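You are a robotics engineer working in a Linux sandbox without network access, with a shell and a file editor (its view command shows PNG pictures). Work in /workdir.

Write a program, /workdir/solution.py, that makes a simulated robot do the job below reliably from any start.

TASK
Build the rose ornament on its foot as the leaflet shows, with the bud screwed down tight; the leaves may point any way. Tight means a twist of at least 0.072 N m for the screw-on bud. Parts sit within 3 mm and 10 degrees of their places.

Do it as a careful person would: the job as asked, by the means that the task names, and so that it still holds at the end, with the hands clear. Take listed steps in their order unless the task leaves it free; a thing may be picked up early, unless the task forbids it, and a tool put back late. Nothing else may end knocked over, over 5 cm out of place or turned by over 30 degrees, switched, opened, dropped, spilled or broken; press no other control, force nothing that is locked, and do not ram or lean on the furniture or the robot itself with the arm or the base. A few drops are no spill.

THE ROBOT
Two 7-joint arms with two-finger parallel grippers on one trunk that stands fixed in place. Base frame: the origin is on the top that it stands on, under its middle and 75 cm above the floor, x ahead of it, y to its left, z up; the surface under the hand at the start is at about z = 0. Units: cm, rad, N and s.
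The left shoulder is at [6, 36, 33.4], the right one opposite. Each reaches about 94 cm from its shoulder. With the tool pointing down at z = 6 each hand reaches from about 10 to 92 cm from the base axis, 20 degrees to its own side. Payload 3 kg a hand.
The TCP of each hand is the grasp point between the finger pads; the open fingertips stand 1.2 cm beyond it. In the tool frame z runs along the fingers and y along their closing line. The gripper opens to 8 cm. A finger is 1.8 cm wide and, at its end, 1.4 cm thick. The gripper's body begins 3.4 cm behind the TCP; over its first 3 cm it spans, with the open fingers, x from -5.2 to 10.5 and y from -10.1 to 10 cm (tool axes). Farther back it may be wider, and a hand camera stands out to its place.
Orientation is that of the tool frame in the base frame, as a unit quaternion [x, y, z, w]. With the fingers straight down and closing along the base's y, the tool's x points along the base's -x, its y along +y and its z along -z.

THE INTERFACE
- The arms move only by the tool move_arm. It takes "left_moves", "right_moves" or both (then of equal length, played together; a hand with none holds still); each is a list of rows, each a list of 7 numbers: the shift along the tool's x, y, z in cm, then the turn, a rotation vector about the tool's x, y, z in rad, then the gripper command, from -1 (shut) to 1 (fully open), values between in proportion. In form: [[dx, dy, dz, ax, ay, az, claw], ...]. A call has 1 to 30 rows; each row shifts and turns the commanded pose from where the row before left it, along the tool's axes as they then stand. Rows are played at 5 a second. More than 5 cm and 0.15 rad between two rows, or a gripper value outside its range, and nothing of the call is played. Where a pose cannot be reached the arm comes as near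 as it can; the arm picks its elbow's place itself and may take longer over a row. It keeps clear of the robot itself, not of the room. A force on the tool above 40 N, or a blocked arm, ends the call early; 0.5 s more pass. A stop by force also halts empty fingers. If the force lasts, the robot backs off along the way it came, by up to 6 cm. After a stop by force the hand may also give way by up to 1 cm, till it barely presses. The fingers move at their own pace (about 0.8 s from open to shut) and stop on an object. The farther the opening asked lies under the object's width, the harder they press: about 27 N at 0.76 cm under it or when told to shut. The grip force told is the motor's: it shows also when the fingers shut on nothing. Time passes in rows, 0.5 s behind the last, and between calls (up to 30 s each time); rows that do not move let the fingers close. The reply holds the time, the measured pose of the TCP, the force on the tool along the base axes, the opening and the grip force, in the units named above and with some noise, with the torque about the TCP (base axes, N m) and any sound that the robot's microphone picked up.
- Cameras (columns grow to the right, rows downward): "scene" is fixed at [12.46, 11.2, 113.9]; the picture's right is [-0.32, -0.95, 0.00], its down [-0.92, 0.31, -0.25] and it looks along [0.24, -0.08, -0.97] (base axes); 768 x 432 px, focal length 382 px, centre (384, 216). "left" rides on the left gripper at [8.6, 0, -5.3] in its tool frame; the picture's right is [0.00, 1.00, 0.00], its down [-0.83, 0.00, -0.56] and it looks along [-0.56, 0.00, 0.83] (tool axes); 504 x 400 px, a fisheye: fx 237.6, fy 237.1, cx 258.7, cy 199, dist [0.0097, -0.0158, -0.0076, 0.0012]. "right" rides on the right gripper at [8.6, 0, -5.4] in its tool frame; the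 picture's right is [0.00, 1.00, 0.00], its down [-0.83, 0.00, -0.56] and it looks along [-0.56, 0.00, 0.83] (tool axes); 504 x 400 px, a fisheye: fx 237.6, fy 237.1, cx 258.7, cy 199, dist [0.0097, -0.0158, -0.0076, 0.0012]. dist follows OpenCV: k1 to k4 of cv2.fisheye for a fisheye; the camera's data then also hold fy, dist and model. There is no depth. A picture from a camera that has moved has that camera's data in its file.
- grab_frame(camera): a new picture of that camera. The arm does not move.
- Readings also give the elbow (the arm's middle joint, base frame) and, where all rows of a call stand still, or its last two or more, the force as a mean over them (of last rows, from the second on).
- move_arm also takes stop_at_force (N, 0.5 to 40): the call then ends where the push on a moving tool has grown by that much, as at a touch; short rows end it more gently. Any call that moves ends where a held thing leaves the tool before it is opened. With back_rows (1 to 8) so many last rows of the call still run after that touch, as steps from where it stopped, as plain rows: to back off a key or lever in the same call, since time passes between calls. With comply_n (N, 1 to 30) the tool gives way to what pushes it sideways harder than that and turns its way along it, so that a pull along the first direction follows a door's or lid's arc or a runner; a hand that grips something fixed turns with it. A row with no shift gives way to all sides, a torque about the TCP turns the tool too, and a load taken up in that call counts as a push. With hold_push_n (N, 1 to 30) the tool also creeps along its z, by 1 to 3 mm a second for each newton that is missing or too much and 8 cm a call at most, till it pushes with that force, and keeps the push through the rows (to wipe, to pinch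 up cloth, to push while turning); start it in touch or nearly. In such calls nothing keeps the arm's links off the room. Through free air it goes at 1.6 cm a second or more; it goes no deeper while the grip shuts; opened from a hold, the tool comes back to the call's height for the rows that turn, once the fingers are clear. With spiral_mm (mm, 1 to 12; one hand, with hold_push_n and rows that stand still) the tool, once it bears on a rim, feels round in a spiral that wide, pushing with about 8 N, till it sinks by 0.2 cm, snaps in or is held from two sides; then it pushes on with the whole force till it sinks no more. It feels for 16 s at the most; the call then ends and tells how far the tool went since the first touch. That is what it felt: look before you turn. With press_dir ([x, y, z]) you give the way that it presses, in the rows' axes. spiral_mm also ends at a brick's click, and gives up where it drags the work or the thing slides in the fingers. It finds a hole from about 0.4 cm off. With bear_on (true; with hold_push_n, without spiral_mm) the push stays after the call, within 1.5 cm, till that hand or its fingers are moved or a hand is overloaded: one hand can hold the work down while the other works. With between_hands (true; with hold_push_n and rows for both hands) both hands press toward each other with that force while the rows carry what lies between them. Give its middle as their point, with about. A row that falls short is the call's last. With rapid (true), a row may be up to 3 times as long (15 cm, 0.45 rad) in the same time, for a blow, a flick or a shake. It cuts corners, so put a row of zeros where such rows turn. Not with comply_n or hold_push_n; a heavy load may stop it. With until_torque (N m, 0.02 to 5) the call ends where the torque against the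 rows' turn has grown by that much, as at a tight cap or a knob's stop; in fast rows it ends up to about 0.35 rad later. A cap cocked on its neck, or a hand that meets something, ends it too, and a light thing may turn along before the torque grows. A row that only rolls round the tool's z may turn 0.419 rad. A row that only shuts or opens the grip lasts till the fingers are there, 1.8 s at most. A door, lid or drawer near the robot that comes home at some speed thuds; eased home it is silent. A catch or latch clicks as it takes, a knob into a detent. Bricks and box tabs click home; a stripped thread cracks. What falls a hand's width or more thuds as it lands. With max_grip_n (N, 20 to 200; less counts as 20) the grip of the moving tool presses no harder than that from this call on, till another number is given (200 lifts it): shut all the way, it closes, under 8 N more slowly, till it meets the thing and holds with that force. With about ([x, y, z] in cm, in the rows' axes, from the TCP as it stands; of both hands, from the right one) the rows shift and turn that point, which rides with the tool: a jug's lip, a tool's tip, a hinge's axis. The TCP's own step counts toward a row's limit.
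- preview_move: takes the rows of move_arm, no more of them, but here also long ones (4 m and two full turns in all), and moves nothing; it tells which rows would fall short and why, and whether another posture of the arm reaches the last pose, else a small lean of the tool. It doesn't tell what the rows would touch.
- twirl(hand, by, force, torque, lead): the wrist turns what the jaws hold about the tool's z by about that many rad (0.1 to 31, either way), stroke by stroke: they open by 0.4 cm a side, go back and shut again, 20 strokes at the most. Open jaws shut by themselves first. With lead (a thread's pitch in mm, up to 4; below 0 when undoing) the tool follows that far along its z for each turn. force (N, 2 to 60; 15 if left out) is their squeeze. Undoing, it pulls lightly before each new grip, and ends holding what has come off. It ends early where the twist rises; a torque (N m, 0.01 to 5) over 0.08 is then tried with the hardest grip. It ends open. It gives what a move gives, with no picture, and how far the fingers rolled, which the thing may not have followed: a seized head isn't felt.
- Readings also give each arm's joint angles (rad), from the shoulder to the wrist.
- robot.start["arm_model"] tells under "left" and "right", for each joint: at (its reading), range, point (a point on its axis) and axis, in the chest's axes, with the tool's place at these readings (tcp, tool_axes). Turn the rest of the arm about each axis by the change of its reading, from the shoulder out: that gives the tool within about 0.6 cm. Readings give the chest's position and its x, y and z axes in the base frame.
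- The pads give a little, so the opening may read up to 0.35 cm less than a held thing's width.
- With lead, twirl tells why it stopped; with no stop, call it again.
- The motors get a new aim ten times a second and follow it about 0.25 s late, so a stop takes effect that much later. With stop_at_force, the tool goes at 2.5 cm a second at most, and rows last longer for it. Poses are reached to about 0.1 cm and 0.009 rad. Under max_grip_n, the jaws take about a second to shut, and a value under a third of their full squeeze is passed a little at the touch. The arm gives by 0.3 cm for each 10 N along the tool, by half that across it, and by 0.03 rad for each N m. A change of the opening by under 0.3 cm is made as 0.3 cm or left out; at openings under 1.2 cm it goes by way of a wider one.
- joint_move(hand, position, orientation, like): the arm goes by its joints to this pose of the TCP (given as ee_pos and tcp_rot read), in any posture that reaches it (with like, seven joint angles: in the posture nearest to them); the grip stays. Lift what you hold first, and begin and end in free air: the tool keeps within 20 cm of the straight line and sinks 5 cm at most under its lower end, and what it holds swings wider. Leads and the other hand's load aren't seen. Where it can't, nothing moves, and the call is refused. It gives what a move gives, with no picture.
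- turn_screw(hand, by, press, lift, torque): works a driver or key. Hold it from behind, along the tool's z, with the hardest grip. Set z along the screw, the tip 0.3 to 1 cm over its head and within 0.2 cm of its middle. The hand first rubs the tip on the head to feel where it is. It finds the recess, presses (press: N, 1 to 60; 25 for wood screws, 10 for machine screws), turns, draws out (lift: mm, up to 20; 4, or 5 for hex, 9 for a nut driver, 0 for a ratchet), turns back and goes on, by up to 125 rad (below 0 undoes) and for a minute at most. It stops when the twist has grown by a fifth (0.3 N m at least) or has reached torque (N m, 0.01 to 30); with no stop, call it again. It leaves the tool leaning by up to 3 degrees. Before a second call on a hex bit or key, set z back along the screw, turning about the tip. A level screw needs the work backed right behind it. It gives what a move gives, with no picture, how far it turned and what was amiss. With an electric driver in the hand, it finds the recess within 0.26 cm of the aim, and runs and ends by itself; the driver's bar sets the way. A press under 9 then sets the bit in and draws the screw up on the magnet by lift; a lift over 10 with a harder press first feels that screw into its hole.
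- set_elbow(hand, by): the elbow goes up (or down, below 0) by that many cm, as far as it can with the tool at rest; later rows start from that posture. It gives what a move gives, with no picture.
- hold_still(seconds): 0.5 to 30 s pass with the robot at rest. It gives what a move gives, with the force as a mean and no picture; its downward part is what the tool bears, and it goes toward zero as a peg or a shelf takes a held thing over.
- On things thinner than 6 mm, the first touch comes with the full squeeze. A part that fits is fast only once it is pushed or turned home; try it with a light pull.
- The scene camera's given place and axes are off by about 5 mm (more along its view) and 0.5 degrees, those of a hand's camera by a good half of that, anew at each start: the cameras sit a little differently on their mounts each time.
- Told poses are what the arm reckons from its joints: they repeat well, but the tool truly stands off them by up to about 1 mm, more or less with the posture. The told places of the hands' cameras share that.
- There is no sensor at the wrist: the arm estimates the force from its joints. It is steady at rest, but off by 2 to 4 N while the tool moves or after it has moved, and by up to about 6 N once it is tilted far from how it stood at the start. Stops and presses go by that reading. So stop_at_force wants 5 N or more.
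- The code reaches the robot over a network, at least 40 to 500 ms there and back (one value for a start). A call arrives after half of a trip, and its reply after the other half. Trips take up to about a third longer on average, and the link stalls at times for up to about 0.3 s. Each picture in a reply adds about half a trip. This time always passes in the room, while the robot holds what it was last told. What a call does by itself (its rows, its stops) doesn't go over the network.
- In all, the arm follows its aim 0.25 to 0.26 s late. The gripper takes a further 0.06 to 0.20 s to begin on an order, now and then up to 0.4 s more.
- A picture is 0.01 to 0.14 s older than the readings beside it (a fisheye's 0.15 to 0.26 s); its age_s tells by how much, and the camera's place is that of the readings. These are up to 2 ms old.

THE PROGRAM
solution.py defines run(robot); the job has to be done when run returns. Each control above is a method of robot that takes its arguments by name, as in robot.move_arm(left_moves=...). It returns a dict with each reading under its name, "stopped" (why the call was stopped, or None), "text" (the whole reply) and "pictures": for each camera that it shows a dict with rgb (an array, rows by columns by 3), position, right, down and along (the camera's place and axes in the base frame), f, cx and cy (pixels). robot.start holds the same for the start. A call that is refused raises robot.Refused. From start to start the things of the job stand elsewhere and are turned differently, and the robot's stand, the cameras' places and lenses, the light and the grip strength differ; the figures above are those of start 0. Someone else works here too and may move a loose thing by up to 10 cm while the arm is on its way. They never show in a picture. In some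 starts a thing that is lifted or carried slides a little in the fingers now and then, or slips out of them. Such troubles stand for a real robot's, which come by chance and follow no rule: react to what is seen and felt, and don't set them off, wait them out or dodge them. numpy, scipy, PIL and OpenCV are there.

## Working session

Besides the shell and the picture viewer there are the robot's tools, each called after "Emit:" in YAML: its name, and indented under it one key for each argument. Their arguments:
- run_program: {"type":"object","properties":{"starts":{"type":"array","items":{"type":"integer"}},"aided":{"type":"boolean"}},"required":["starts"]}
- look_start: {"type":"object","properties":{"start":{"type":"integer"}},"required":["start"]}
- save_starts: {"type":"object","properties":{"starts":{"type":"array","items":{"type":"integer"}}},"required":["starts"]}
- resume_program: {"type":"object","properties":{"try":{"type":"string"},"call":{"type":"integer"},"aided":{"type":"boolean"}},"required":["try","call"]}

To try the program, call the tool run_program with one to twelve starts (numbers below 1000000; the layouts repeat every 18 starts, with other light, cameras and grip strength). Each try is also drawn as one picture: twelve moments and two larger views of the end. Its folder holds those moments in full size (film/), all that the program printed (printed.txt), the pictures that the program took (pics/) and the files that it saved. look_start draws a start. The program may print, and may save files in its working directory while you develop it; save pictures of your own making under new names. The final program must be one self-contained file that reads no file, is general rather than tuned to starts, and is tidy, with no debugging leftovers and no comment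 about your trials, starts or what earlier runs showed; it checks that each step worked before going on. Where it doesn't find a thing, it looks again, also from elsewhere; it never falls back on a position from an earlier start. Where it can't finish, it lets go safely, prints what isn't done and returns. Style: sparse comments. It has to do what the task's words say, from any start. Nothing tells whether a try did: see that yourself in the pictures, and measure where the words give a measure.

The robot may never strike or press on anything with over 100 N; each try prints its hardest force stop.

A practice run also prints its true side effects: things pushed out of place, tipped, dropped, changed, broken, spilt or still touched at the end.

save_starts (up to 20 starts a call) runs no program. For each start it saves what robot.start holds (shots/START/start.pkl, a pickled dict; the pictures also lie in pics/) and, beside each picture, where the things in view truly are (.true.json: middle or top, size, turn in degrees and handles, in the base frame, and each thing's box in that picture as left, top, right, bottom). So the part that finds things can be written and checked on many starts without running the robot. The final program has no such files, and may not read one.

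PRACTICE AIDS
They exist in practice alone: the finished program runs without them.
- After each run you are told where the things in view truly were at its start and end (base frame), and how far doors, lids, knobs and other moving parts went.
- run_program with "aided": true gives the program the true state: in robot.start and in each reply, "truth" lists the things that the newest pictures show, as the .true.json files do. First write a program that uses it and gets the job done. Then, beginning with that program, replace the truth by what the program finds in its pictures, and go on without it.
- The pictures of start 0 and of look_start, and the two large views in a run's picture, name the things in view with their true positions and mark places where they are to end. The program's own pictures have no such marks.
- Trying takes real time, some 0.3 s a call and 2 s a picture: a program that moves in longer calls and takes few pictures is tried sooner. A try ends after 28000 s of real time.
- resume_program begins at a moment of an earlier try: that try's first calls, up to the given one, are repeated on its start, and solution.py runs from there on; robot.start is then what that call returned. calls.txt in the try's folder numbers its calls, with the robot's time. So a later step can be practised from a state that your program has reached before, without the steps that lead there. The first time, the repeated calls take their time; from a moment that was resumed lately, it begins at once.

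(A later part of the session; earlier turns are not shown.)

```bash
cd /workdir; cat src/k_job.py
```

```text
Pick = namedtuple("Pick", "hand grasp posture lift")
NEAR, CRAMPED = 3.5, 4
# A bud that lies nearer than this to the stem would be hemmed in by the leaves and petals.
HEMMED = 17.5


class Job:
    """Builds the rose, part by part."""

    def __init__(self, robot):
        self.rig = Rig(robot)
        self.table = Table(self.rig)
        self.way_out = dict.fromkeys(HANDS, ())
        self.held = None
        self.failed, self.put = [], {}
        self.early_shifts, self.tight = 0, False

    def go(self, hand, *way, **options):
        rig = self.rig
        if not rig.line(hand, *way, **options) and (rig.reading["stopped"] or not rig.line(hand, way[-1], **options)):
            raise Trouble("the %s hand did not get there: %s" % (hand, rig.reading["stopped"] or "it fell short"))

    def feel(self, hand, goal, step=0.3):
        """Goes gently toward the goal until something is in the way. Returns how much was left to go."""
        left = gap(self.rig.tool(hand), goal)[0]
        for _ in range(4):
            self.rig.line(hand, goal, step=step, stop_at_force=6)
            before, left = left, gap(self.rig.tool(hand), goal)[0]
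            if not self.rig.reading["stopped"] or left < 0.15 or before - left < 0.2:
                break
        return left

    def leave(self, hand):
        way, self.way_out[hand] = self.way_out[hand], ()
        if len(way):
            self.go(hand, *way)

    def placings(self, name, G, opening):
        """For each turn on the stem: the part's pose at height zero, and how far down the hand can take it."""
        table = self.table
        yaws = np.arange(5) * FIFTH if SHAPES[name].fold == 5 else np.arange(0, 360, 20) * DEG
        seats = np.array([table.foot @ pose(rot(yaw * Z)) for yaw in yaws])
        if name in WALLS:
            return seats, np.full(len(seats), SEAT[name] + 0.1)
        heights = np.array([19, 18, 16.8]) if name == "bud" else np.append(np.arange(18, SEAT[name] + 0.3, -0.6), SEAT[name] + 0.1)
        tools = np.array([at_height(seats, z) @ G for z in heights])
        clear = (hand_gap(tools, opening, table.solids(name)) > 0.25) & (hand_bottom(tools, opening) > 2)
        count = np.logical_and.accumulate(clear, 0).sum(0)
        lowest = np.append(np.inf, heights)[count]
        good = lowest <= (heights[-1] if name == "bud" else SHOULDER - 1.2)
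        return seats[good], lowest[good]

    def over(self, seats, G):
        """The tool's poses with the part just over the ornament, and a little off from there."""
        above = at_height(seats, self.table.top() + 1.5) @ G
        return above, shifted(backed(above, 4), 2.5 * Z)

    def plan_place(self, hand, name, G, placings):
        """The easiest of the placings: its cost, the posture to begin in, the part's pose and its lowest height."""
        rig, (seats, lowest) = self.rig, placings
        if not len(seats):
            return np.inf, None, None, None
        above, ready = self.over(seats, G)
        down = at_height(seats, lowest) @ G
        q, found = rig.arms[hand].postures(ready)
        passed, good = rig.follow(hand, q, [above, (above + down) / 2, down])
        cost = rig.effort(hand, q) + rig.arms[hand].strain(passed[:, -1]) + 0.05 * (lowest - SEAT[name])
        cost[~(found & good) | (rig.clearance(hand, passed[:, -1], True, True) < 0.5)] = np.inf
        i = cost.argmin()
        return cost[i], q[i], seats[i], lowest[i]

    def roomy(self, name, T, grasps, around):
        """Those of the grasps of the part at T that the hand has room for, each after its cost."""
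        floor, lying = BOARD * (apply(T, SHAPES[name].points)[:, 2].min() > 0.5), abs(T[2, 2]) < 0.7
        for grasp in grasps:
            tool = T @ grasp.tool
            back = max(0, floor + 0.3 - hand_bottom(tool, grasp.opening)) / max(-tool[2, 2], 0.01)
            if tool[2, 2] > -0.45 or back > (0.75 if grasp.width > 1 else 0.3):
                continue
            tool = backed(tool, back)
            cost = crowding([backed(tool, by) for by in (0, NEAR / 2, NEAR)], grasp.opening, *around)
            if np.isfinite(cost):
                cost += grasp.cost + 0.5 * back + self.mistrust(tool) + abs(tool[2, 1]) * (grasp.width > 1) * lying
                yield cost, grasp._replace(tool=inv(T) @ tool)

    def mistrust(self, tool):
        return sum(2 for failed in self.failed if np.all(np.less(gap(failed, tool), (1.5, 0.3))))

    def lifts(self, T):
        """The ways up from a part, as shifts: straight, higher than the ornament, or away from an arm's base."""
        up, high = (max(2, z - T[2, 3]) * Z for z in (11, self.table.top() + 4))
        if T[2, 3] > 6:
            return [high]
        away = min((T[:3, 3] - arm.shoulder for arm in self.rig.arms.values()), key=np.linalg.norm) * [1, 1, 0]
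        asides = [rot(turn * Z) @ unit(away) for turn in (0, 0.9, -0.9) if np.linalg.norm(away) < 28]
        return [up, high] + [up + 9 * aside for aside in asides] + [up + 5 * Z + 4 * aside for aside in asides]

    def reachings(self, T, options, around):
        """Which arm can carry out each option: a cost, a grasp and three poses to pass. The easiest come first."""
        if not options:
            return []
        rig, picks = self.rig, {}
        near, tools, ends = np.swapaxes([way for _, _, way in options], 0, 1)
        for lift, hand in itertools.product(self.lifts(T), HANDS):
            arm, hover = rig.arms[hand], shifted(near, lift)
            q, found = arm.postures(hover)
            passed, good = rig.follow(hand, q, [(hover + near) / 2, near, tools, ends, shifted(ends, lift)])
            room = np.min([rig.clearance(hand, passed[:, k], True, True) for k in (0, 2, 3)], 0)
            effort = rig.effort(hand, q) + arm.strain(passed[:, 2]) + 0.04 * np.linalg.norm(lift)
            for i in np.flatnonzero(found & good & (room > 0.3) & np.isfinite(effort)):
                (cost, grasp, _), known = options[i], picks.get((hand, i), (np.inf,))
                if cost + effort[i] < known[0]:
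                    way = np.array([shifted(P, share * lift) for P in (near[i], ends[i]) for share in (0.3, 0.65, 1)])
                    cost += effort[i] + 0.5 * crowding(way, grasp.opening, *around)
                    picks[hand, i] = min(known, (cost, Pick(hand, grasp, q[i], lift)), key=first)
        return sorted((pick for pick in picks.values() if np.isfinite(pick[0])), key=first)

    def pickings(self, name, T, grasps, most=None):
        """The ways to take the part at T, as (cost, pick); the easiest come first."""
        around = self.table.around(name, T)
        options = [(cost, grasp, [backed(T @ grasp.tool, NEAR), T @ grasp.tool, shifted(T @ grasp.tool, 1.5 * Z)])
                   for cost, grasp in itertools.islice(self.roomy(name, T, grasps, around), most)]
        return self.reachings(T, options, around)

    def fingertips(self, point, around):
        """Poses of the open hand with a fingertip at the point, each after its cost."""
        tools = shifted(touches(), point)
        for tool in tools[hand_bottom(tools, 8) > BOARD + 0.3]:
            if np.isfinite(cost := crowding([tool], 8, *around)):
                yield cost + self.mistrust(tool), tool

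    def plan_drag(self, name, T):
        """A fingertip's place, behind a part that lies or on one that stands; its kind is the shift to where there is room."""
        solids, clutter = around = self.table.around(name, T)
        cloud, middle, lying = apply(T, SHAPES[name].cloud), middle_of(name, T) * [1, 1, 0], abs(T[2, 2]) < 0.7
        others, floor, shifts = cKDTree(np.concatenate(around)[:, :2]), cloud[:, 2].min(), []
        for far, turn in itertools.product((4.5, 9)[:1 + (floor > 0.5)], range(0, 360, 20)):
            by = far * heading(turn * DEG)
            rooms = others.query((middle + np.linspace(0, 1, 8)[:, None] * by)[:, :2])[0]
            if rooms.min() > 1.5 and rooms[-1] > rooms[0] - 0.5:
                cost = min((cost for cost, _ in self.roomy(name, shifted(T, by), plain_grasps(name), around)), default=6)
                shifts.append((cost - 0.3 * rooms[-1] + 0.1 * far + 2 * lying * abs(unit(by) @ T[:3, 2]), by))
        # A fingertip may come twice as deep into the clutter's rim as a grasp.
        around, options, tips = (solids, clutter[::2]), [], None
        for cost, by in sorted(shifts, key=first)[:6]:
            if lying:
                ahead, aside = ((cloud - middle) @ way for way in (unit(by), np.cross(Z, unit(by))))
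                point, spared = middle + (ahead[abs(aside) < 1.2].min() - 0.8) * unit(by) + (max(floor, 0.4) + 0.9) * Z, cloud
            else:
                central = np.linalg.norm(cloud[:, :2] - middle[:2], axis=1) < 1.7
                point, spared = middle + cloud[central, 2].max() * Z, cloud[~central]
            if lying or tips is None:
                tips = list(itertools.islice(self.fingertips(point, (np.concatenate([solids, spared]), around[1])), 150))
            for room, tool in tips:
                way = np.array([shifted(tool, 3 * Z), tool, shifted(tool, by / 2), shifted(tool, by)])
                if np.isfinite(total := cost + room + crowding(way, 8, *around) + crowding(way[:1], 8, cloud, cloud[:0])):
                    options.append((total, Grasp(by, inv(T) @ tool, 8, 8, 0), way[[0, 1, 3]]))
        picks = self.reachings(T, options, around)
        if not picks:
            raise Trouble("there is no way to get at the %s" % name)
        return picks[0][1]

    def plan_pick(self, name, T):
        """The easiest grasp with which the part can also be put on the stem, after its cost."""
        nominal = {grasp.kind: grasp for grasp in GRASPS[name]}
        placings, costs, best = {}, {}, (np.inf, None)
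        picks = self.pickings(name, T, plain_grasps(name))
        for cost, pick in picks:
            if cost >= min(best[0], picks[0][0] + CRAMPED):
                break
            grasp = nominal[pick.grasp.kind]
            if grasp.kind not in placings:
                placings[grasp.kind] = self.placings(name, grasp.tool, grasp.opening)
            key = pick.hand, grasp.kind
            if key not in costs:
                costs[key] = self.plan_place(pick.hand, name, grasp.tool, placings[grasp.kind])[0]
            if cost + costs[key] < best[0]:
                best = cost + costs[key], pick
        return best

    def plan_shift(self, name, T):
        """A grasp, and the posture and pose in which it lays the part down where it is easy to take."""
        rig, table, shape = self.rig, self.table, SHAPES[name]
        picks = self.pickings(name, T, plain_grasps(name))
        if shape.fold == 0 and (not picks or picks[0][0] > CRAMPED):
            picks += self.pickings(name, T, sweeps(name, T), 80)
        if not picks:
            return ()
        attitudes = [levelled(shape, T, 0)] + [np.eye(4)] * int(name != "bud" and T[2, 2] < 0.7)
        rests, worth = [], []
        for (cost, place), U, yaw in itertools.product(table.free_places(name), attitudes, range(0, 360, 45)):
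            rests.append(pose(rot(yaw * DEG * Z), place) @ shifted(U, middle_of(name, U) * [-1, -1, 0]))
            worth.append(cost + self.plan_pick(name, rests[-1])[0])
        # A pose from which the part can't be put on is worth as much as it shortens the way to one from which it can.
        worth = [min(cost + (U is not V) * (5 + 3 * gap(U, V)[1]) for cost, V in zip(worth, rests)) for U in rests]
        points, best = np.concatenate([table.solids(name), table.clutter]), (np.inf,)
        for cost, pick in sorted(picks, key=first)[:24]:
            if cost + min(worth, default=np.inf) >= best[0]:
                break
            tools, opening = np.array(rests) @ inv(pick.grasp.sweep) @ pick.grasp.tool, pick.grasp.opening
            fall = np.maximum(0, 0.15 - hand_bottom(tools, opening))
            q, found = rig.arms[pick.hand].postures(at_height(tools, 15))
            passed, good = rig.follow(pick.hand, q, [at_height(tools, 9), tools])
            good &= found & (fall < 0.6) & (hand_gap(tools, opening, points) > 1)
            good &= rig.clearance(pick.hand, passed[:, -1], True, True) > 0.3
            total = np.where(good, cost + np.array(worth) + 3 * fall + rig.effort(pick.hand, q), np.inf)
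            i = total.argmin()
            best = min(best, (total[i], pick, q[i], shifted(rests[i], fall[i] * Z)), key=first)
        return best[1:]

    def take(self, name, T, pick, either_way=False):
        """Grips the part and lifts it. Returns the tool's pose in the part's axes."""
        rig, table, shape = self.rig, self.table, SHAPES[name]
        hand, grasp = pick.hand, pick.grasp
        rig.use(hand)
        rig.travel(hand, pick.posture)
        rig.jaws(hand, grasp.opening)
        self.way_out[hand] = [rig.tool(hand)]
        if self.feel(hand, backed(T @ grasp.tool, NEAR), 0.5) > 0.5:
            self.failed.append(T @ grasp.tool)
            raise Trouble("something is in the way to the %s" % name)
        U = table.confirm(name, T, rig.look(hand), either_way)
        goal = U @ grasp.tool
        self.failed.append(goal)
        self.way_out[hand] = [backed(goal, NEAR), *self.way_out[hand]]
        self.go(hand, backed(goal, NEAR - 0.5))
        if self.feel(hand, goal) > 0.7:
            raise Trouble("the fingers can't get round the %s" % name)
        self.held = hand, name, rig.tool(hand), grasp.opening
        width = rig.jaws(hand, 0, max_grip_n=20)
        if rig.reading["stopped"] or abs(width - grasp.width) > 0.6:
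            self.let_go()
            raise Trouble("the fingers missed the %s" % name)
        tool = rig.tool(hand)
        G = inv(U @ grasp.sweep) @ tool
        del table.loose[name]
        table.refresh()
        rig.load[hand] = apply(inv(G), shape.cloud[::1 + len(shape.cloud) // 60])
        away = table.from_stem(name, U)
        far = np.linalg.norm(away)
        lifted = shifted(tool, 1.5 * Z + max(0, 7.5 + shape.radius - far) * (far > 3) * unit(away))
        self.way_out[hand] = [shifted(lifted, pick.lift)]
        self.go(hand, shifted(tool, 1.5 * Z), lifted, step=0.5)
        self.go(hand, self.way_out[hand].pop(), step=2)
        self.failed.pop()
        return self.in_hand(hand, name, G, rig.look(hand))

    def in_hand(self, hand, name, G, view):
        """How the part now sits in the hand."""
        score, T = between_fingers(SHAPES[name], view.tool @ inv(G), view)
        if score < 0.55:
            raise Trouble("the %s does not sit in the hand as it should" % name)
        return inv(T) @ view.tool

    def let_go(self, opening=None):
        hand, _, _, wide = self.held
        self.rig.jaws(hand, opening or wide)
        self.held = self.rig.load[hand] = None

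    def set_down(self, goal):
        """Lowers what is held to where the tool's goal has it rest, lets go and draws back."""
        hand = self.held[0]
        self.way_out[hand] = [self.rig.tool(hand)]
        self.go(hand, shifted(goal, 2.5 * Z), step=1.5)
        self.feel(hand, goal)
        tool = self.rig.tool(hand)
        self.way_out[hand] = [backed(tool, NEAR), at_height(backed(tool, NEAR), 16)]
        self.let_go()
        self.leave(hand)
        return tool

    def drag(self, name, T):
        """Draws or pushes a part that can't be gripped out of its corner, with a fingertip."""
        rig, (hand, touch, posture, lift) = self.rig, self.plan_drag(name, T)
        tool, by, standing = T @ touch.tool, touch.kind, abs(T[2, 2]) > 0.7
        self.failed.append(tool)
        rig.use(hand)
        rig.travel(hand, posture)
        rig.jaws(hand, 8)
        self.way_out[hand] = [shifted(tool, 3 * Z), rig.tool(hand)]
        if self.feel(hand, shifted(tool, 3 * Z), 0.5) > 0.5 or self.feel(hand, shifted(tool, -0.8 * standing * Z), 0.2) > 1.5:
            raise Trouble("the fingertip does not get to the %s" % name)
        tool = rig.tool(hand)
        rig.line(hand, shifted(tool, by), step=0.4, stop_at_force=15)
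        self.way_out[hand] = [shifted(rig.tool(hand), 3 * Z), shifted(rig.tool(hand), lift)]
        self.table.loose[name] = [(0, shifted(T, (rig.tool(hand) - tool)[:3, 3] * [1, 1, 0]))]
        self.table.refresh()
        self.leave(hand)

    def shift(self, name, T):
        """Lays the part down elsewhere."""
        if not (plan := self.plan_shift(name, T)):
            return self.drag(name, T)
        pick, q, rest = plan
        G = self.take(name, T, pick, either_way=True)
        self.rig.travel(pick.hand, q)
        G = self.in_hand(pick.hand, name, G, self.rig.look(pick.hand))
        self.table.loose[name] = [(0, self.set_down(rest @ G) @ inv(G))]
        self.table.refresh()

    def put_on(self, name, pick, G):
        """Threads the held part on the stem and lets it go."""
        rig, table, hand = self.rig, self.table, pick.hand
        cost, q, seat, lowest = self.plan_place(hand, name, G, self.placings(name, G, pick.grasp.opening))
        if not np.isfinite(cost):
            raise Trouble("the %s can't be put on as it is held" % name)
        turn = inv(table.foot) @ seat
        rig.travel(hand, q)
        view = rig.look(hand)
        G = self.in_hand(hand, name, G, view)
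        table.track_foot(view, [(SHAPES[name], view.tool @ inv(G))])
        above, ready = self.over(table.foot @ turn, G)
        self.way_out[hand] = [above, ready]
        self.go(hand, above, step=1.5)
        self.put[name] = at_height(turn, SEAT[name])
        self.thread(hand, name, turn, G, lowest)
        out = backed(rig.tool(hand), 4.0 * (pick.grasp.width < 1))
        self.way_out[hand] = [out, at_height(out, max(ready[2, 3], table.top() + 10))]
        self.let_go(1.4 if name in WALLS else None)
        self.leave(hand)

    def thread(self, hand, name, turn, G, lowest):
        """Lowers the part on the stem, feeling for the stem's end and then for its flats."""
        rig, table = self.rig, self.table
        at_top = [pose(None, aside) for aside in (spiral(0.1, 30) if name == "bud" else spiral(0.2, 12))]
        at_shoulder = [pose(None, aside) for aside in spiral(0.055, 36)]
        if SHAPES[name].fold == 5:
            at_shoulder = [pose(None, aside) for aside in spiral(0.1, 20)]
            at_shoulder[8:8] = [pose(rot(sign * angle * DEG * Z)) for angle in (7, 14, 21, 28, 35) for sign in (1, -1)]
        through = STEM_TOP - 0.25 if name == "bud" else max(lowest + 0.25, SHOULDER - 0.8)
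        foot = centre = table.foot
        start, deepest = STEM_TOP + 0.4, (np.inf, foot)
        while True:
            self.go(hand, at_height(foot @ turn, start) @ G, step=0.5)
            self.feel(hand, at_height(foot @ turn, lowest) @ G, 0.25)
            reached = (rig.tool(hand) @ inv(G))[2, 3]
            if reached < through:
                table.foot = foot
                return
            on_top = reached > STEM_TOP - 0.25
            if not on_top and start > STEM_TOP:
                centre, start = foot, SHOULDER + 0.9
            deepest = min(deepest, (reached, pose(centre[:3, :3], foot[:3, 3])), key=first)
            tries = at_top if on_top else at_shoulder
            if not tries:
                raise Trouble("the %s does not go on the stem" % name)
            change = tries.pop(0)
            foot = (centre if change[:3, 3].any() else deepest[1]) @ change
            self.go(hand, at_height(rig.tool(hand) @ inv(G), max(start, reached + 0.3)) @ G, step=0.5)
            G = self.in_hand(hand, name, G, rig.look(hand))

    def add(self, name):
        table = self.table
        if name in self.put:
            elsewhere = dict(table.loose)
            if table.on_stem(name, table.foot @ self.put[name]):
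                return
            table.loose = elsewhere | table.loose
        T = table.inspect(name)
        pick = self.plan_pick(name, T)[1]
        if pick is None:
            return table.survey() if table.surveyed != set(table.loose) else self.shift(name, T)
        self.put_on(name, pick, self.take(name, T, pick))
        if not table.on_stem(name, table.foot @ self.put[name]):
            raise Trouble("the %s is not in its place" % name)

    def screw(self):
        """Screws the bud down from above, then tightens it while pressing the foot to the table."""
        rig, table = self.rig, self.table
        grip = table.on_axis(table.built["bud"][2, 3] + 5.0)
        tools = np.array([pose(rot(yaw * DEG * Z) @ DOWN, grip) for yaw in range(0, 360, 20)])
        options = []
        for hand in HANDS:
            q, found = rig.arms[hand].postures(backed(tools, 6))
            middle = (rig.arms[hand].low[6] + rig.arms[hand].high[6]) / 2
            cost = np.where(found, rig.effort(hand, q) + 0.5 * (q[:, 6] - middle) ** 2, np.inf)
            options += [(c, hand, posture, tool) for c, posture, tool in zip(cost, q, tools)]
        cost, hand, q, tool = min(options, key=first)
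        if not np.isfinite(cost):
            raise Trouble("no hand gets over the bud")
        rig.use(hand)
        rig.travel(hand, q)
        rig.jaws(hand, 5)
        table.track_foot(rig.look(hand))
        tool[:2, 3] = table.foot[:2, 3]
        self.go(hand, backed(tool, 4))
        self.way_out[hand] = [backed(tool, 8)]
        if self.feel(hand, tool) > 0.4:
            raise Trouble("the fingers can't get round the bud")
        for _ in range(7):
            rig.reading = rig.robot.twirl(hand=hand, by=14, force=15, torque=0.06, lead=1.4)
            if rig.reading["stopped"]:
                break
        self.way_out[hand] = [backed(rig.tool(hand), 8)]
        rig.jaws(hand, 4.8)
        rig.roll(hand, q[6])
        tool = pose(frame(-Z, rig.tool(hand)[:3, 1]), table.on_axis(SEAT["bud"] + 5.1))
        self.way_out[hand] = [backed(tool, 8)]
        tight = self.tighten(hand, tool)
        self.leave(hand)
        del table.built["bud"]
        if not (table.on_stem("bud", table.foot @ self.put["bud"]) and table.built["bud"][2, 3] < SEAT["bud"] + 0.25 and tight):
            raise Trouble("the bud is not screwed down")
        self.tight = True

    def tighten(self, hand, tool):
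        """True once a fresh grip meets the full twist as soon as it turns."""
        rig, tight = self.rig, False
        for _ in range(12):
            self.go(hand, tool, step=1.0)
            if abs(rig.jaws(hand, 0, max_grip_n=45) - 3.0) < 0.5:
                rig.play(hand, [[0] * 6 + [-1]] * 8, hold_push_n=12)
                rig.play(hand, [[0, 0, 0, 0, 0, 0.04, -1]] * 30, hold_push_n=12, until_torque=0.2)
                tight = "torque" in (rig.reading["stopped"] or "") and gap(rig.tool(hand), tool)[1] < 0.18
            rig.jaws(hand, 4.8)
            if tight:
                break
        return tight

    def recover(self):
        """Puts back what is held and takes the hands out of the work."""
        rig = self.rig
        if self.held:
            hand, _, origin, _ = self.held
            if rig.opening(hand) > 0.12 and rig.load[hand] is not None:
                self.leave(hand)
                hover = at_height(origin, max(16, origin[2, 3] + 9))
                if gap(at_height(rig.tool(hand), hover[2, 3]), hover)[0] > 1:
                    rig.travel(hand, rig.arms[hand].postures([hover])[0][0])
                self.set_down(origin)
            else:
                self.let_go()
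        for hand in HANDS:
            self.leave(hand)

    def step(self, name):
        """The next thing to do, with the named part next in turn."""
        bud = self.table.loose.get("bud")
        hemmed = bud and np.linalg.norm(self.table.from_stem("bud", bud[0][1])) < HEMMED
        if name is None:
            self.screw()
        elif name != "bud" and hemmed and self.early_shifts < 3:
            self.early_shifts += 1
            self.shift("bud", self.table.inspect("bud"))
        else:
            self.add(name)

    def run(self):
        rig, table = self.rig, self.table
        for hand in HANDS:
            rig.line(hand, at_height(rig.tool(hand), 42))
        steps, known = Counter(), False
        while not self.tight:
            name = next((name for name in SEAT if name not in table.built), None)
            steps[name] += 1
            if steps[name] > 10:
                return self.give_up()
            try:
                if not known:
                    self.recover()
                    table.survey()
                    known = True
                self.step(name)
            except Trouble as trouble:
                print("Trouble:", trouble)
                known = False
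        self.withdraw()
        print("The rose is built and its bud is tight.")

    def withdraw(self):
        for hand in HANDS:
            with suppress(Trouble):
                self.rig.use(hand)

    def give_up(self):
        with suppress(Trouble):
            self.recover()
        if self.held:
            hand = self.held[0]
            self.feel(hand, at_height(self.rig.tool(hand), 1.5), 0.5)
            self.let_go()
            self.rig.line(hand, shifted(self.rig.tool(hand), 12 * Z))
        self.withdraw()
        missing = [name for name in SEAT if name not in self.table.built]
        print("Not done: " + "".join("the %s is not on the stem, " % name for name in missing) + "the bud is not tight.")


def run(robot):
    Job(robot).run()
```

```bash
cd /workdir; cat src/j_table.py; cat src/h_survey.py
```

```text
# Where the left camera surveys from and what it looks at; the right one mirrors that.
LOOKOUTS = np.array([[[40, 8, 40], [36, 16, 0]], [[28, 14, 42], [32, 24, 0]], [[42, 40, 40], [36, 32, 0]],
                     [[32, 56, 44], [32, 48, 0]]], float)


class Table:
    """What is known of the table, and the ways of looking at it."""

    def __init__(self, rig):
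        self.rig = rig
        self.foot, self.built, self.loose, self.refuted = None, {}, {}, []
        self.clutter = lattice((14, 80), (-78, 78), (22, 23), 2).reshape(-1, 3)
        self.uneven, self.surveys, self.surveyed, self.bud_axis = None, 0, set(), np.zeros(3)
        self.refresh()

    def ornament(self):
        if self.foot is None:
            return []
        parts = [(SHAPES[name], self.foot @ offset) for name, offset in self.built.items()]
        return [(SHAPES["foot"], self.foot), (SHAPES["stem"], self.foot)] + parts

    def bodies(self, without=None):
        return self.ornament() + [(SHAPES[name], ways[0][1]) for name, ways in self.loose.items() if name != without]

    def points(self, without=None):
        return np.concatenate([np.zeros((0, 3))] + [apply(T, shape.cloud) for shape, T in self.bodies(without)])

    def solids(self, without):
        """Points on the other parts, and on the bounds within which the robot lets no hand come."""
        bound = (PEDESTAL - 0.1) * np.array([heading(a) for a in np.arange(-1.6, 1.6, 0.08)]) + np.arange(1, 24)[:, None, None] * Z
        bounds = [bound.reshape(-1, 3) + arm.shoulder * [1, 1, 0] for arm in self.rig.arms.values()]
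        return np.concatenate([self.points(without)[::2], *bounds])

    def around(self, name, T):
        """The solids and the clutter near a part."""
        return [points[np.linalg.norm(points - T[:3, 3], axis=1) < 42] for points in (self.solids(name), self.clutter)]

    def refresh(self):
        self.rig.obstacles = cKDTree(np.concatenate([self.clutter, self.points()]))

    def on_axis(self, z):
        return self.foot[:3, 3] * [1, 1, 0] + z * Z

    def top(self):
        return max(apply(T, shape.points)[:, 2].max() for shape, T in self.ornament())

    def from_stem(self, name, T):
        return (middle_of(name, T) - self.foot[:3, 3]) * [1, 1, 0]

    def free_places(self, without):
        """A few places on the table with room round them, well away from the foot, each after its cost."""
        places = lattice((32, 56), (-44, 45), (0, 1), 2).reshape(-1, 3)
        room = cKDTree(np.concatenate([self.clutter, self.points(without)])[:, :2]).query(places[:, :2])[0]
        plain = cKDTree(self.uneven[:, :2]).query(places[:, :2])[0]
        worth = np.minimum(room, 14) + 2 * np.minimum(plain, 6) - 0.1 * np.abs(places[:, 0] - 42)
        cramped = (room < SHAPES[without].radius + 1.5) | (plain < 3.5)
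        worth[cramped | (np.linalg.norm(places - self.on_axis(0), axis=1) < 22)] = 0
        chosen = []
        while worth.max() > 0 and len(chosen) < 3:
            place = places[worth.argmax()]
            chosen.append((0.25 * (26 - worth.max()), place))
            worth[np.linalg.norm(places - place, axis=1) < 12] = 0
        return chosen

    def survey(self):
        """Looks over the whole table with both hands, from a little elsewhere each time."""
        rig, views = self.rig, []
        wander = 6 * heading(2.4 * self.surveys) * (self.surveys > 0)
        for hand in HANDS:
            rig.use(hand)
            rig.jaws(hand, 8)
            own = []
            for eye, target in (LOOKOUTS + wander) * [1, rig.arms[hand].side, 1]:
                q, found = rig.arms[hand].postures([rig.aim(hand, target, eye, X)])
                if found[0] and rig.clearance(hand, q)[0] > 0 and rig.reach(hand, q[0]):
                    own.append(rig.look(hand))
            if rig.table_tint[hand] is None:
                own.append(rig.view(hand, rig.robot.start))
                rig.calibrate(hand, own)
            views += own
        self.surveys += 1
        survey = Survey(views)
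        self.find_foot(survey)
        wanted = [name for name in SEAT if name not in self.built]
        self.loose = survey.find(wanted, self.ornament(), self.refuted)
        self.surveyed = set(self.loose)
        clutter = survey.clutter(self.points()[::3])
        bases = np.array([arm.shoulder[:2] for arm in rig.arms.values()])
        self.clutter = clutter[np.linalg.norm(clutter[:, None, :2] - bases, axis=-1).min(1) > 11]
        self.uneven = survey.uneven()
        self.refresh()
        self.measure_foot()

    def fit_ornament(self, T, views, reaches, spread=SLIDING, hiding=()):
        riders = [(SHAPES[name], offset) for name, offset in self.built.items() if name != "leaf collar"]
        if "leaf collar" in self.built:
            hiding = [*hiding, (SHAPES["leaf collar"], T @ self.built["leaf collar"])]
        return fit(SHAPES["foot"], T, views, reaches, spread, hiding, [(SHAPES["stem"], np.eye(4))] + riders)

    def find_foot(self, survey):
        starts = [pose(None, T[:3, 3] * [1, 1, 0]) for _, _, T in survey.guesses("foot")]
        if self.foot is not None:
            starts = [self.foot] + [pose(self.foot[:3, :3], T[:3, 3]) for T in starts]
        fits = [self.fit_ornament(T, survey.nearest_views(T[:3, 3]), (5, 3, 2)) for T in starts]
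        T, score = max(fits, key=itemgetter(1), default=(None, 0))
        if score < 0.45:
            raise Trouble("the foot is not to be seen")
        self.foot = T

    def measure_foot(self):
        """The stem's place and turn, from three sides."""
        views = []
        for _ in range(3):
            views.append(self.glance(self.on_axis(15.5), (15, 19, 24), (32, 45), apart=views))
        T, score = self.fit_ornament(self.foot, views, (10, 6, 3, 2))
        if "sepal star" in self.built:
            starts = [T @ pose(rot(yaw * Z)) for yaw in np.arange(-3, 3) * FIFTH / 6]
            T, score = max((self.fit_ornament(U, views, (6, 3, 2), FLAT) for U in starts), key=itemgetter(1))
        else:
            bare = SEAT[next(name for name in SEAT if name not in self.built)] + 1.5
            turn = wrap(stem_yaw(views, T[:3, 3] * [1, 1, 0], max(bare, 7)) - yaw_of(T), FIFTH)
            T, score = self.fit_ornament(T @ pose(rot(turn * Z)), views, (3, 2, 2))
        if score < 0.38:
            raise Trouble("the foot is not where it was seen")
        self.foot = pose(rot(yaw_of(T) * Z), T[:3, 3] * [1, 1, 0])
        self.refresh()

    def foot_shift(self, view, hiding=()):
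        """How far the view shows the ornament off its place, or None if it is not about there."""
        T, score = self.fit_ornament(self.foot, [view], (7, 4, 3, 2), hiding=hiding)
        shift = (T[:3, 3] - self.foot[:3, 3]) * [1, 1, 0]
        return shift if score > 0.45 and np.linalg.norm(shift) < 0.8 else None

    def track_foot(self, view, hiding=()):
        shift = self.foot_shift(view, hiding)
        if shift is None:
            raise Trouble("the foot has been moved")
        self.foot = shifted(self.foot, shift * np.interp(np.linalg.norm(shift), (0.35, 0.55), (0.3, 0.8)))

    def lookout(self, target, distances, elevations, apart, bearing):
        """The best place for a camera: its cost, the hand and the posture."""
        rig = self.rig
        ways = list(itertools.product(distances, elevations, np.arange(0, 360, 20) * DEG, (1, -1)))
        eyes = np.array([target + d * (math.cos(e * DEG) * heading(a) + math.sin(e * DEG) * Z) for d, e, a, _ in ways])
        far, _, side, upright = np.array(ways).T
        cost = 0.12 * (far - far.min()) + 0.5 * (upright < 0)
        cost += 0.15 * np.maximum(0, self.top() + 5 - eyes[:, 2]) * (np.linalg.norm(eyes - self.on_axis(18), axis=1) < 25)
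        for view in apart:
            taken = math.atan2(*(view.eye - target)[1::-1])
            cost += 3 * np.maximum(0, 1.5 - np.abs(wrap(side - taken)))
        if bearing is not None:
            cost += 3 * wrap(side - bearing) ** 2
        sight = target + unit(eyes - target)[:, None] * np.arange(7, 15)[:, None]
        cost += 4 * (rig.obstacles.query(sight, distance_upper_bound=3)[0].min(1) < 1.5)
        options = []
        for hand in HANDS:
            q, found = rig.arms[hand].postures([rig.aim(hand, target, eye, up * Z) for eye, up in zip(eyes, upright)])
            total = np.where(found, cost + rig.effort(hand, q, 1.2) + 0.4 * rig.resting(hand), np.inf)
            options.append((total.min(), hand, q[total.argmin()]))
        return min(options, key=first)

    def glance(self, target, distances, elevations, apart=(), bearing=None):
        """A close view of the target: from another side than the given views, or from near the given bearing."""
        for ways in [(distances, elevations)] * 2 + [((20, 26, 34), (35, 50, 65, 80))] * 3:
            cost, hand, q = self.lookout(target, *ways, apart, bearing)
            if np.isfinite(cost):
                self.rig.use(hand)
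                if self.rig.reach(hand, q):
                    return self.rig.look(hand)
        raise Trouble("there is no place to look from")

    def inspect(self, name):
        """A loose part's pose, from two close views. A round one that lies has its x pointing up."""
        for _ in range(2):
            if name not in self.loose:
                self.survey()
        if name not in self.loose:
            raise Trouble("the %s is not to be seen" % name)
        T = self.loose[name][0][1]
        target, views = middle_of(name, T), []
        self.refuted.append((name, target))
        for end in (1, -1):
            if name == "bud" and abs(T[2, 2]) < 0.7:
                views.append(self.glance(target, (19, 23, 27), (38, 48), bearing=math.atan2(end * T[1, 2], end * T[0, 2])))
            else:
                views.append(self.glance(target, (18, 23), (52, 68), apart=views))
        hiding = self.bodies(without=name)
        fits = [(odd, *best_rest(name, T, views, (10, 6, 3, 2, 2), hiding)) for odd, T in self.loose[name]]
        _, score, T = max(fits, key=lambda entry: entry[1] - entry[0] / 2)
        if score < 0.6:
            del self.loose[name]
            raise Trouble("the %s is not where it was seen" % name)
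        self.refuted.pop()
        if name == "bud" and right_way(T, views) + 0.03 * T[:3, 2] @ self.bud_axis < 0:
            T = fit(SHAPES[name], end_for_end(T), views, (5, 3, 2, 2), RESTING, hiding)[0]
        if SHAPES[name].fold == 0 and abs(T[2, 2]) < 0.7:
            T = pose(frame(T[:3, 2], np.cross(T[:3, 2], Z)), T[:3, 3])
        self.loose[name] = [(0, T)]
        self.refresh()
        return T

    def confirm(self, name, T, view, either_way):
        """A part's pose, from the view of the hand that is about to take it."""
        hiding = self.bodies(without=name)
        U, score = fit(SHAPES[name], T, [view], (8, 5, 3, 2, 2), RESTING, hiding)
        if score < 0.5 or gap(T, U)[0] > 0.7:
            raise Trouble("the %s has been moved" % name)
        if name == "bud":
            self.bud_axis = -U[:3, 2] * (not either_way and right_way(U, [view]) < 0)
            if self.bud_axis.any():
                raise Trouble("the bud lies the other way round")
        return U

    def on_stem(self, name, T):
        """Looks for a part that was let go on the stem at T. It counts as built if it is down, else as loose."""
        shape, offset, views = SHAPES[name], inv(self.foot) @ T, []
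        yaws = (0, -20, 20, -45, 45, 90) if name == "leaf collar" else (0,)
        seats = (SEAT[name], STUD) if name == "bud" else (SEAT[name],)
        self.loose[name] = [(0, T)]
        self.refresh()
        for heights in (seats, seats, np.arange(SEAT[name], STEM_TOP + 0.5, 0.7)):
            views.append(self.glance(middle_of(name, T), (20, 24, 28), (30, 42), apart=views))
            if (shift := self.foot_shift(views[-1], [(shape, T)])) is not None:
                views[-1].T = shifted(views[-1].T, -shift)
            starts = [at_height(self.foot @ offset @ pose(rot(yaw * DEG * Z)), z) for yaw in yaws for z in heights]
            U, score = max((fit(shape, start, views, (8, 5, 3, 2, 2), THREADED, self.ornament()) for start in starts),
                           key=itemgetter(1))
            if score > 0.6 and seats[0] - 0.25 < U[2, 3] < seats[-1] + 0.25:
                self.built[name] = at_height(inv(self.foot) @ U, np.clip(U[2, 3], seats[0], seats[-1]))
                break
        self.loose[name] = [(0, U)]
        if name in self.built or score < 0.6:
            del self.loose[name]
        self.refresh()
        return name in self.built


CELL = 0.4


def lying_ways(name):
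    """The ways in which a part may rest on the table: for each, how usual it is and its turns about the vertical."""
    fold = SHAPES[name].fold
    about_axis = np.arange(0, 2 * math.pi / fold, (24 if name in WALLS else 12) * DEG) if fold else [0.0]
    round_table = np.arange(0, 2 * math.pi if fold else math.pi, 18 * DEG)
    ways = [(0.0, 0, about_axis)]
    if name in WALLS:
        ways += [(0.1, 65, round_table), (0.1, 180, about_axis)]
    elif name == "leaf collar":
        ways += [(0.02, 90, round_table), (0.06, 180, about_axis)]
    elif name == "sepal star":
        ways += [(0.06, 180, about_axis)]
    elif name != "foot":
        ways += [(0.0, 90, round_table)]
    return [(odd, [rot(yaw * Z) @ rot(tilt * DEG * X) for yaw in yaws]) for odd, tilt, yaws in ways]


def middle_of(name, T):
    return apply(T, [SHAPES[name].middle])[0]


def best_rest(name, T, views, reaches, hiding=()):
    """Settles a part from each of the turns about the vertical that look alike from afar."""
    shape, lying = SHAPES[name], abs(T[2, 2]) < 0.7
    yaws = (-24, 0, 24) if name in WALLS else (0, 45, 90, 135) if lying and name == "short sleeve" else (0,)
    starts = [nudged(T, shape.middle, np.array([0, 0, 0, 0, 0, yaw * DEG])) for yaw in yaws]
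    return max((settle(shape, start, views, reaches, hiding) for start in starts), key=first)


class Survey:
    """What a set of views from above tells about the things on the table."""

    def __init__(self, views):
        self.views = views
        self.cells = lattice((-4, 74), (-70, 70), (0.2, 7.4), CELL)
        colours = ("green", "pink", "white", "wood")
        votes = np.zeros(self.cells.shape[:3] + (4,), np.float32)
        for view in views:
            masks = np.stack([view.mask(colour) for colour in colours], -1) * view.open_pixels()[..., None]
            votes += sample(masks, view.project(self.cells))
        doubt = votes.sum(-1) * 0.25 + votes[..., 3] * 1.5 + 0.25
        self.hull = {colour: votes[..., i] / (0.75 * votes[..., i] + doubt) for i, colour in enumerate(colours[:3])}

    def guesses(self, name):
        """Poses in which the part would fill cells of its colour and have none round it."""
        shape = SHAPES[name]
        hull = np.pad(self.hull[KINDS.get(shape.colour, shape.colour)], ((22, 22), (22, 22), (0, 16)))
        near = np.argwhere(ndimage.maximum_filter(hull.max(2), 3) > 0.55)
        near = near[((near >= 22) & (near < np.array(hull.shape[:2]) - 22)).all(1)]
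        if not len(near):
            return []
        strides = np.array([hull.shape[1] * hull.shape[2], hull.shape[2], 1])
        around = lattice((-8.4, 8.5), (-8.4, 8.5), (0, 0.1), CELL).reshape(-1, 3)
        found = []
        for odd, turns in lying_ways(name):
            scores, poses = [], []
            for turn in turns:
                T = pose(turn, -turn @ shape.middle)
                T[2, 3] += 0.6 * (name != "foot") - apply(T, shape.cloud)[:, 2].min()
                cloud = apply(T, shape.cloud)
                apart, nearest = cKDTree(cloud[:, :2]).query(around[:, :2])
                ring = (around + cloud[nearest] * Z)[(apart > 0.7) & (apart < 1.2)]
                means = []
                for points in (cloud, ring):
                    points = points[::1 + len(points) // 70]
                    offsets = np.round((points - 0.2 * Z) / CELL).astype(int) @ strides
                    means.append(hull.ravel()[(near @ strides[:2])[:, None] + offsets].mean(1))
                scores.append(means[0] - means[1] - odd)
                poses.append(T)
            scores, places = np.array(scores), self.cells[near[:, 0] - 22, near[:, 1] - 22, 0] * [1, 1, 0]
            for _ in range(3):
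                i, k = np.unravel_index(scores.argmax(), scores.shape)
                found.append((scores[i, k], odd, shifted(poses[i], places[k])))
                scores[:, np.linalg.norm(places - places[k], axis=1) < 3] = -1
        top = max(score for score, _, _ in found)
        return [guess for guess in found if guess[0] > max(0.3, top - 0.25)]

    def nearest_views(self, point, count=4):
        seeing = [view for view in self.views if view.sees(point[None], 0.5)[0]]
        return sorted(seeing, key=lambda view: np.linalg.norm(view.eye - point))[:count * (len(seeing) > 1)]

    def find(self, names, hiding, refuted):
        """For each named part that is seen, the poses that it may have there, the likeliest first."""
        ranked = []
        for name in names:
            for _, odd, T in self.guesses(name):
                score, T = best_rest(name, T, self.nearest_views(middle_of(name, T)), (5, 3, 2, 2), hiding)
                doubts = sum(n == name and np.linalg.norm(place - middle_of(name, T)) < 1.5 for n, place in refuted)
                ranked.append((score - odd / 2 - 0.1 * doubts, name, odd, T))
        places, found = {}, {}
        for score, name, odd, T in sorted(ranked, key=first, reverse=True):
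            middle = middle_of(name, T)
            owner = [n for n, place in places.items() if np.linalg.norm(place - middle) < 2.2]
            if score > 0.56 and name not in places and not owner:
                places[name], found[name] = middle, [(odd, T)]
            elif owner == [name]:
                found[name].append((odd, T))
        return found

    def uneven(self):
        """Places where the table's top is not plain: the edges of boards, and whatever lies there."""
        places = lattice((20, 68), (-58, 59), (0.4, 0.5), 1.0)[:, :, 0]
        flat = places.reshape(-1, 3)
        seen = np.ma.masked_array([sample(tints(view.rgb) - view.table_tint, view.project(flat)) for view in self.views])
        seen[~np.array([view.sees(flat, 0.5) for view in self.views])] = np.ma.masked
        tint = np.ma.median(seen, 0).filled(9).reshape(places.shape[:2] + (2,))
        return places[(ndimage.morphological_gradient(tint, (3, 3, 1)).max(-1) > 0.06) | (tint[..., 0] > 8)]

    def clutter(self, known):
        """Points in whatever stands on the table, apart from the known points."""
        cells = lattice((-6, 84), (-78, 78), (1.5, 34), 1.0)
        free, hidden = np.zeros((2,) + cells.shape[:3], np.float32)
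        for view in self.views:
            grey = np.log(view.smooth.sum(-1) + 60)
            plain = cv2.morphologyEx(grey, cv2.MORPH_GRADIENT, np.ones((3, 3))) < 0.15
            table = cv2.erode((plain & (view.mask("wood") > 0.5)).astype(np.float32), np.ones((5, 5)))
            depth = view.depth_of(known)
            shown = depth * cv2.dilate(view.mask("pink") + view.mask("green"), np.ones((7, 7))).round().clip(0, 1)
            maps = np.stack([table, depth == 0, shown], -1) * view.open_pixels()[..., None]
            table, uncovered, shown = np.moveaxis(sample(maps, view.project(cells)), -1, 0)
            free += table + (np.linalg.norm(cells - view.eye, axis=-1) < shown - 1)
            hidden += uncovered
        unexplained = (hidden > 1.5) | (cKDTree(known).query(cells, distance_upper_bound=4)[0] > 4)
        filled = (free < 0.5) & unexplained
        return cells[ndimage.binary_dilation(np.logical_and.accumulate(filled, axis=2), iterations=2, mask=filled)]
```

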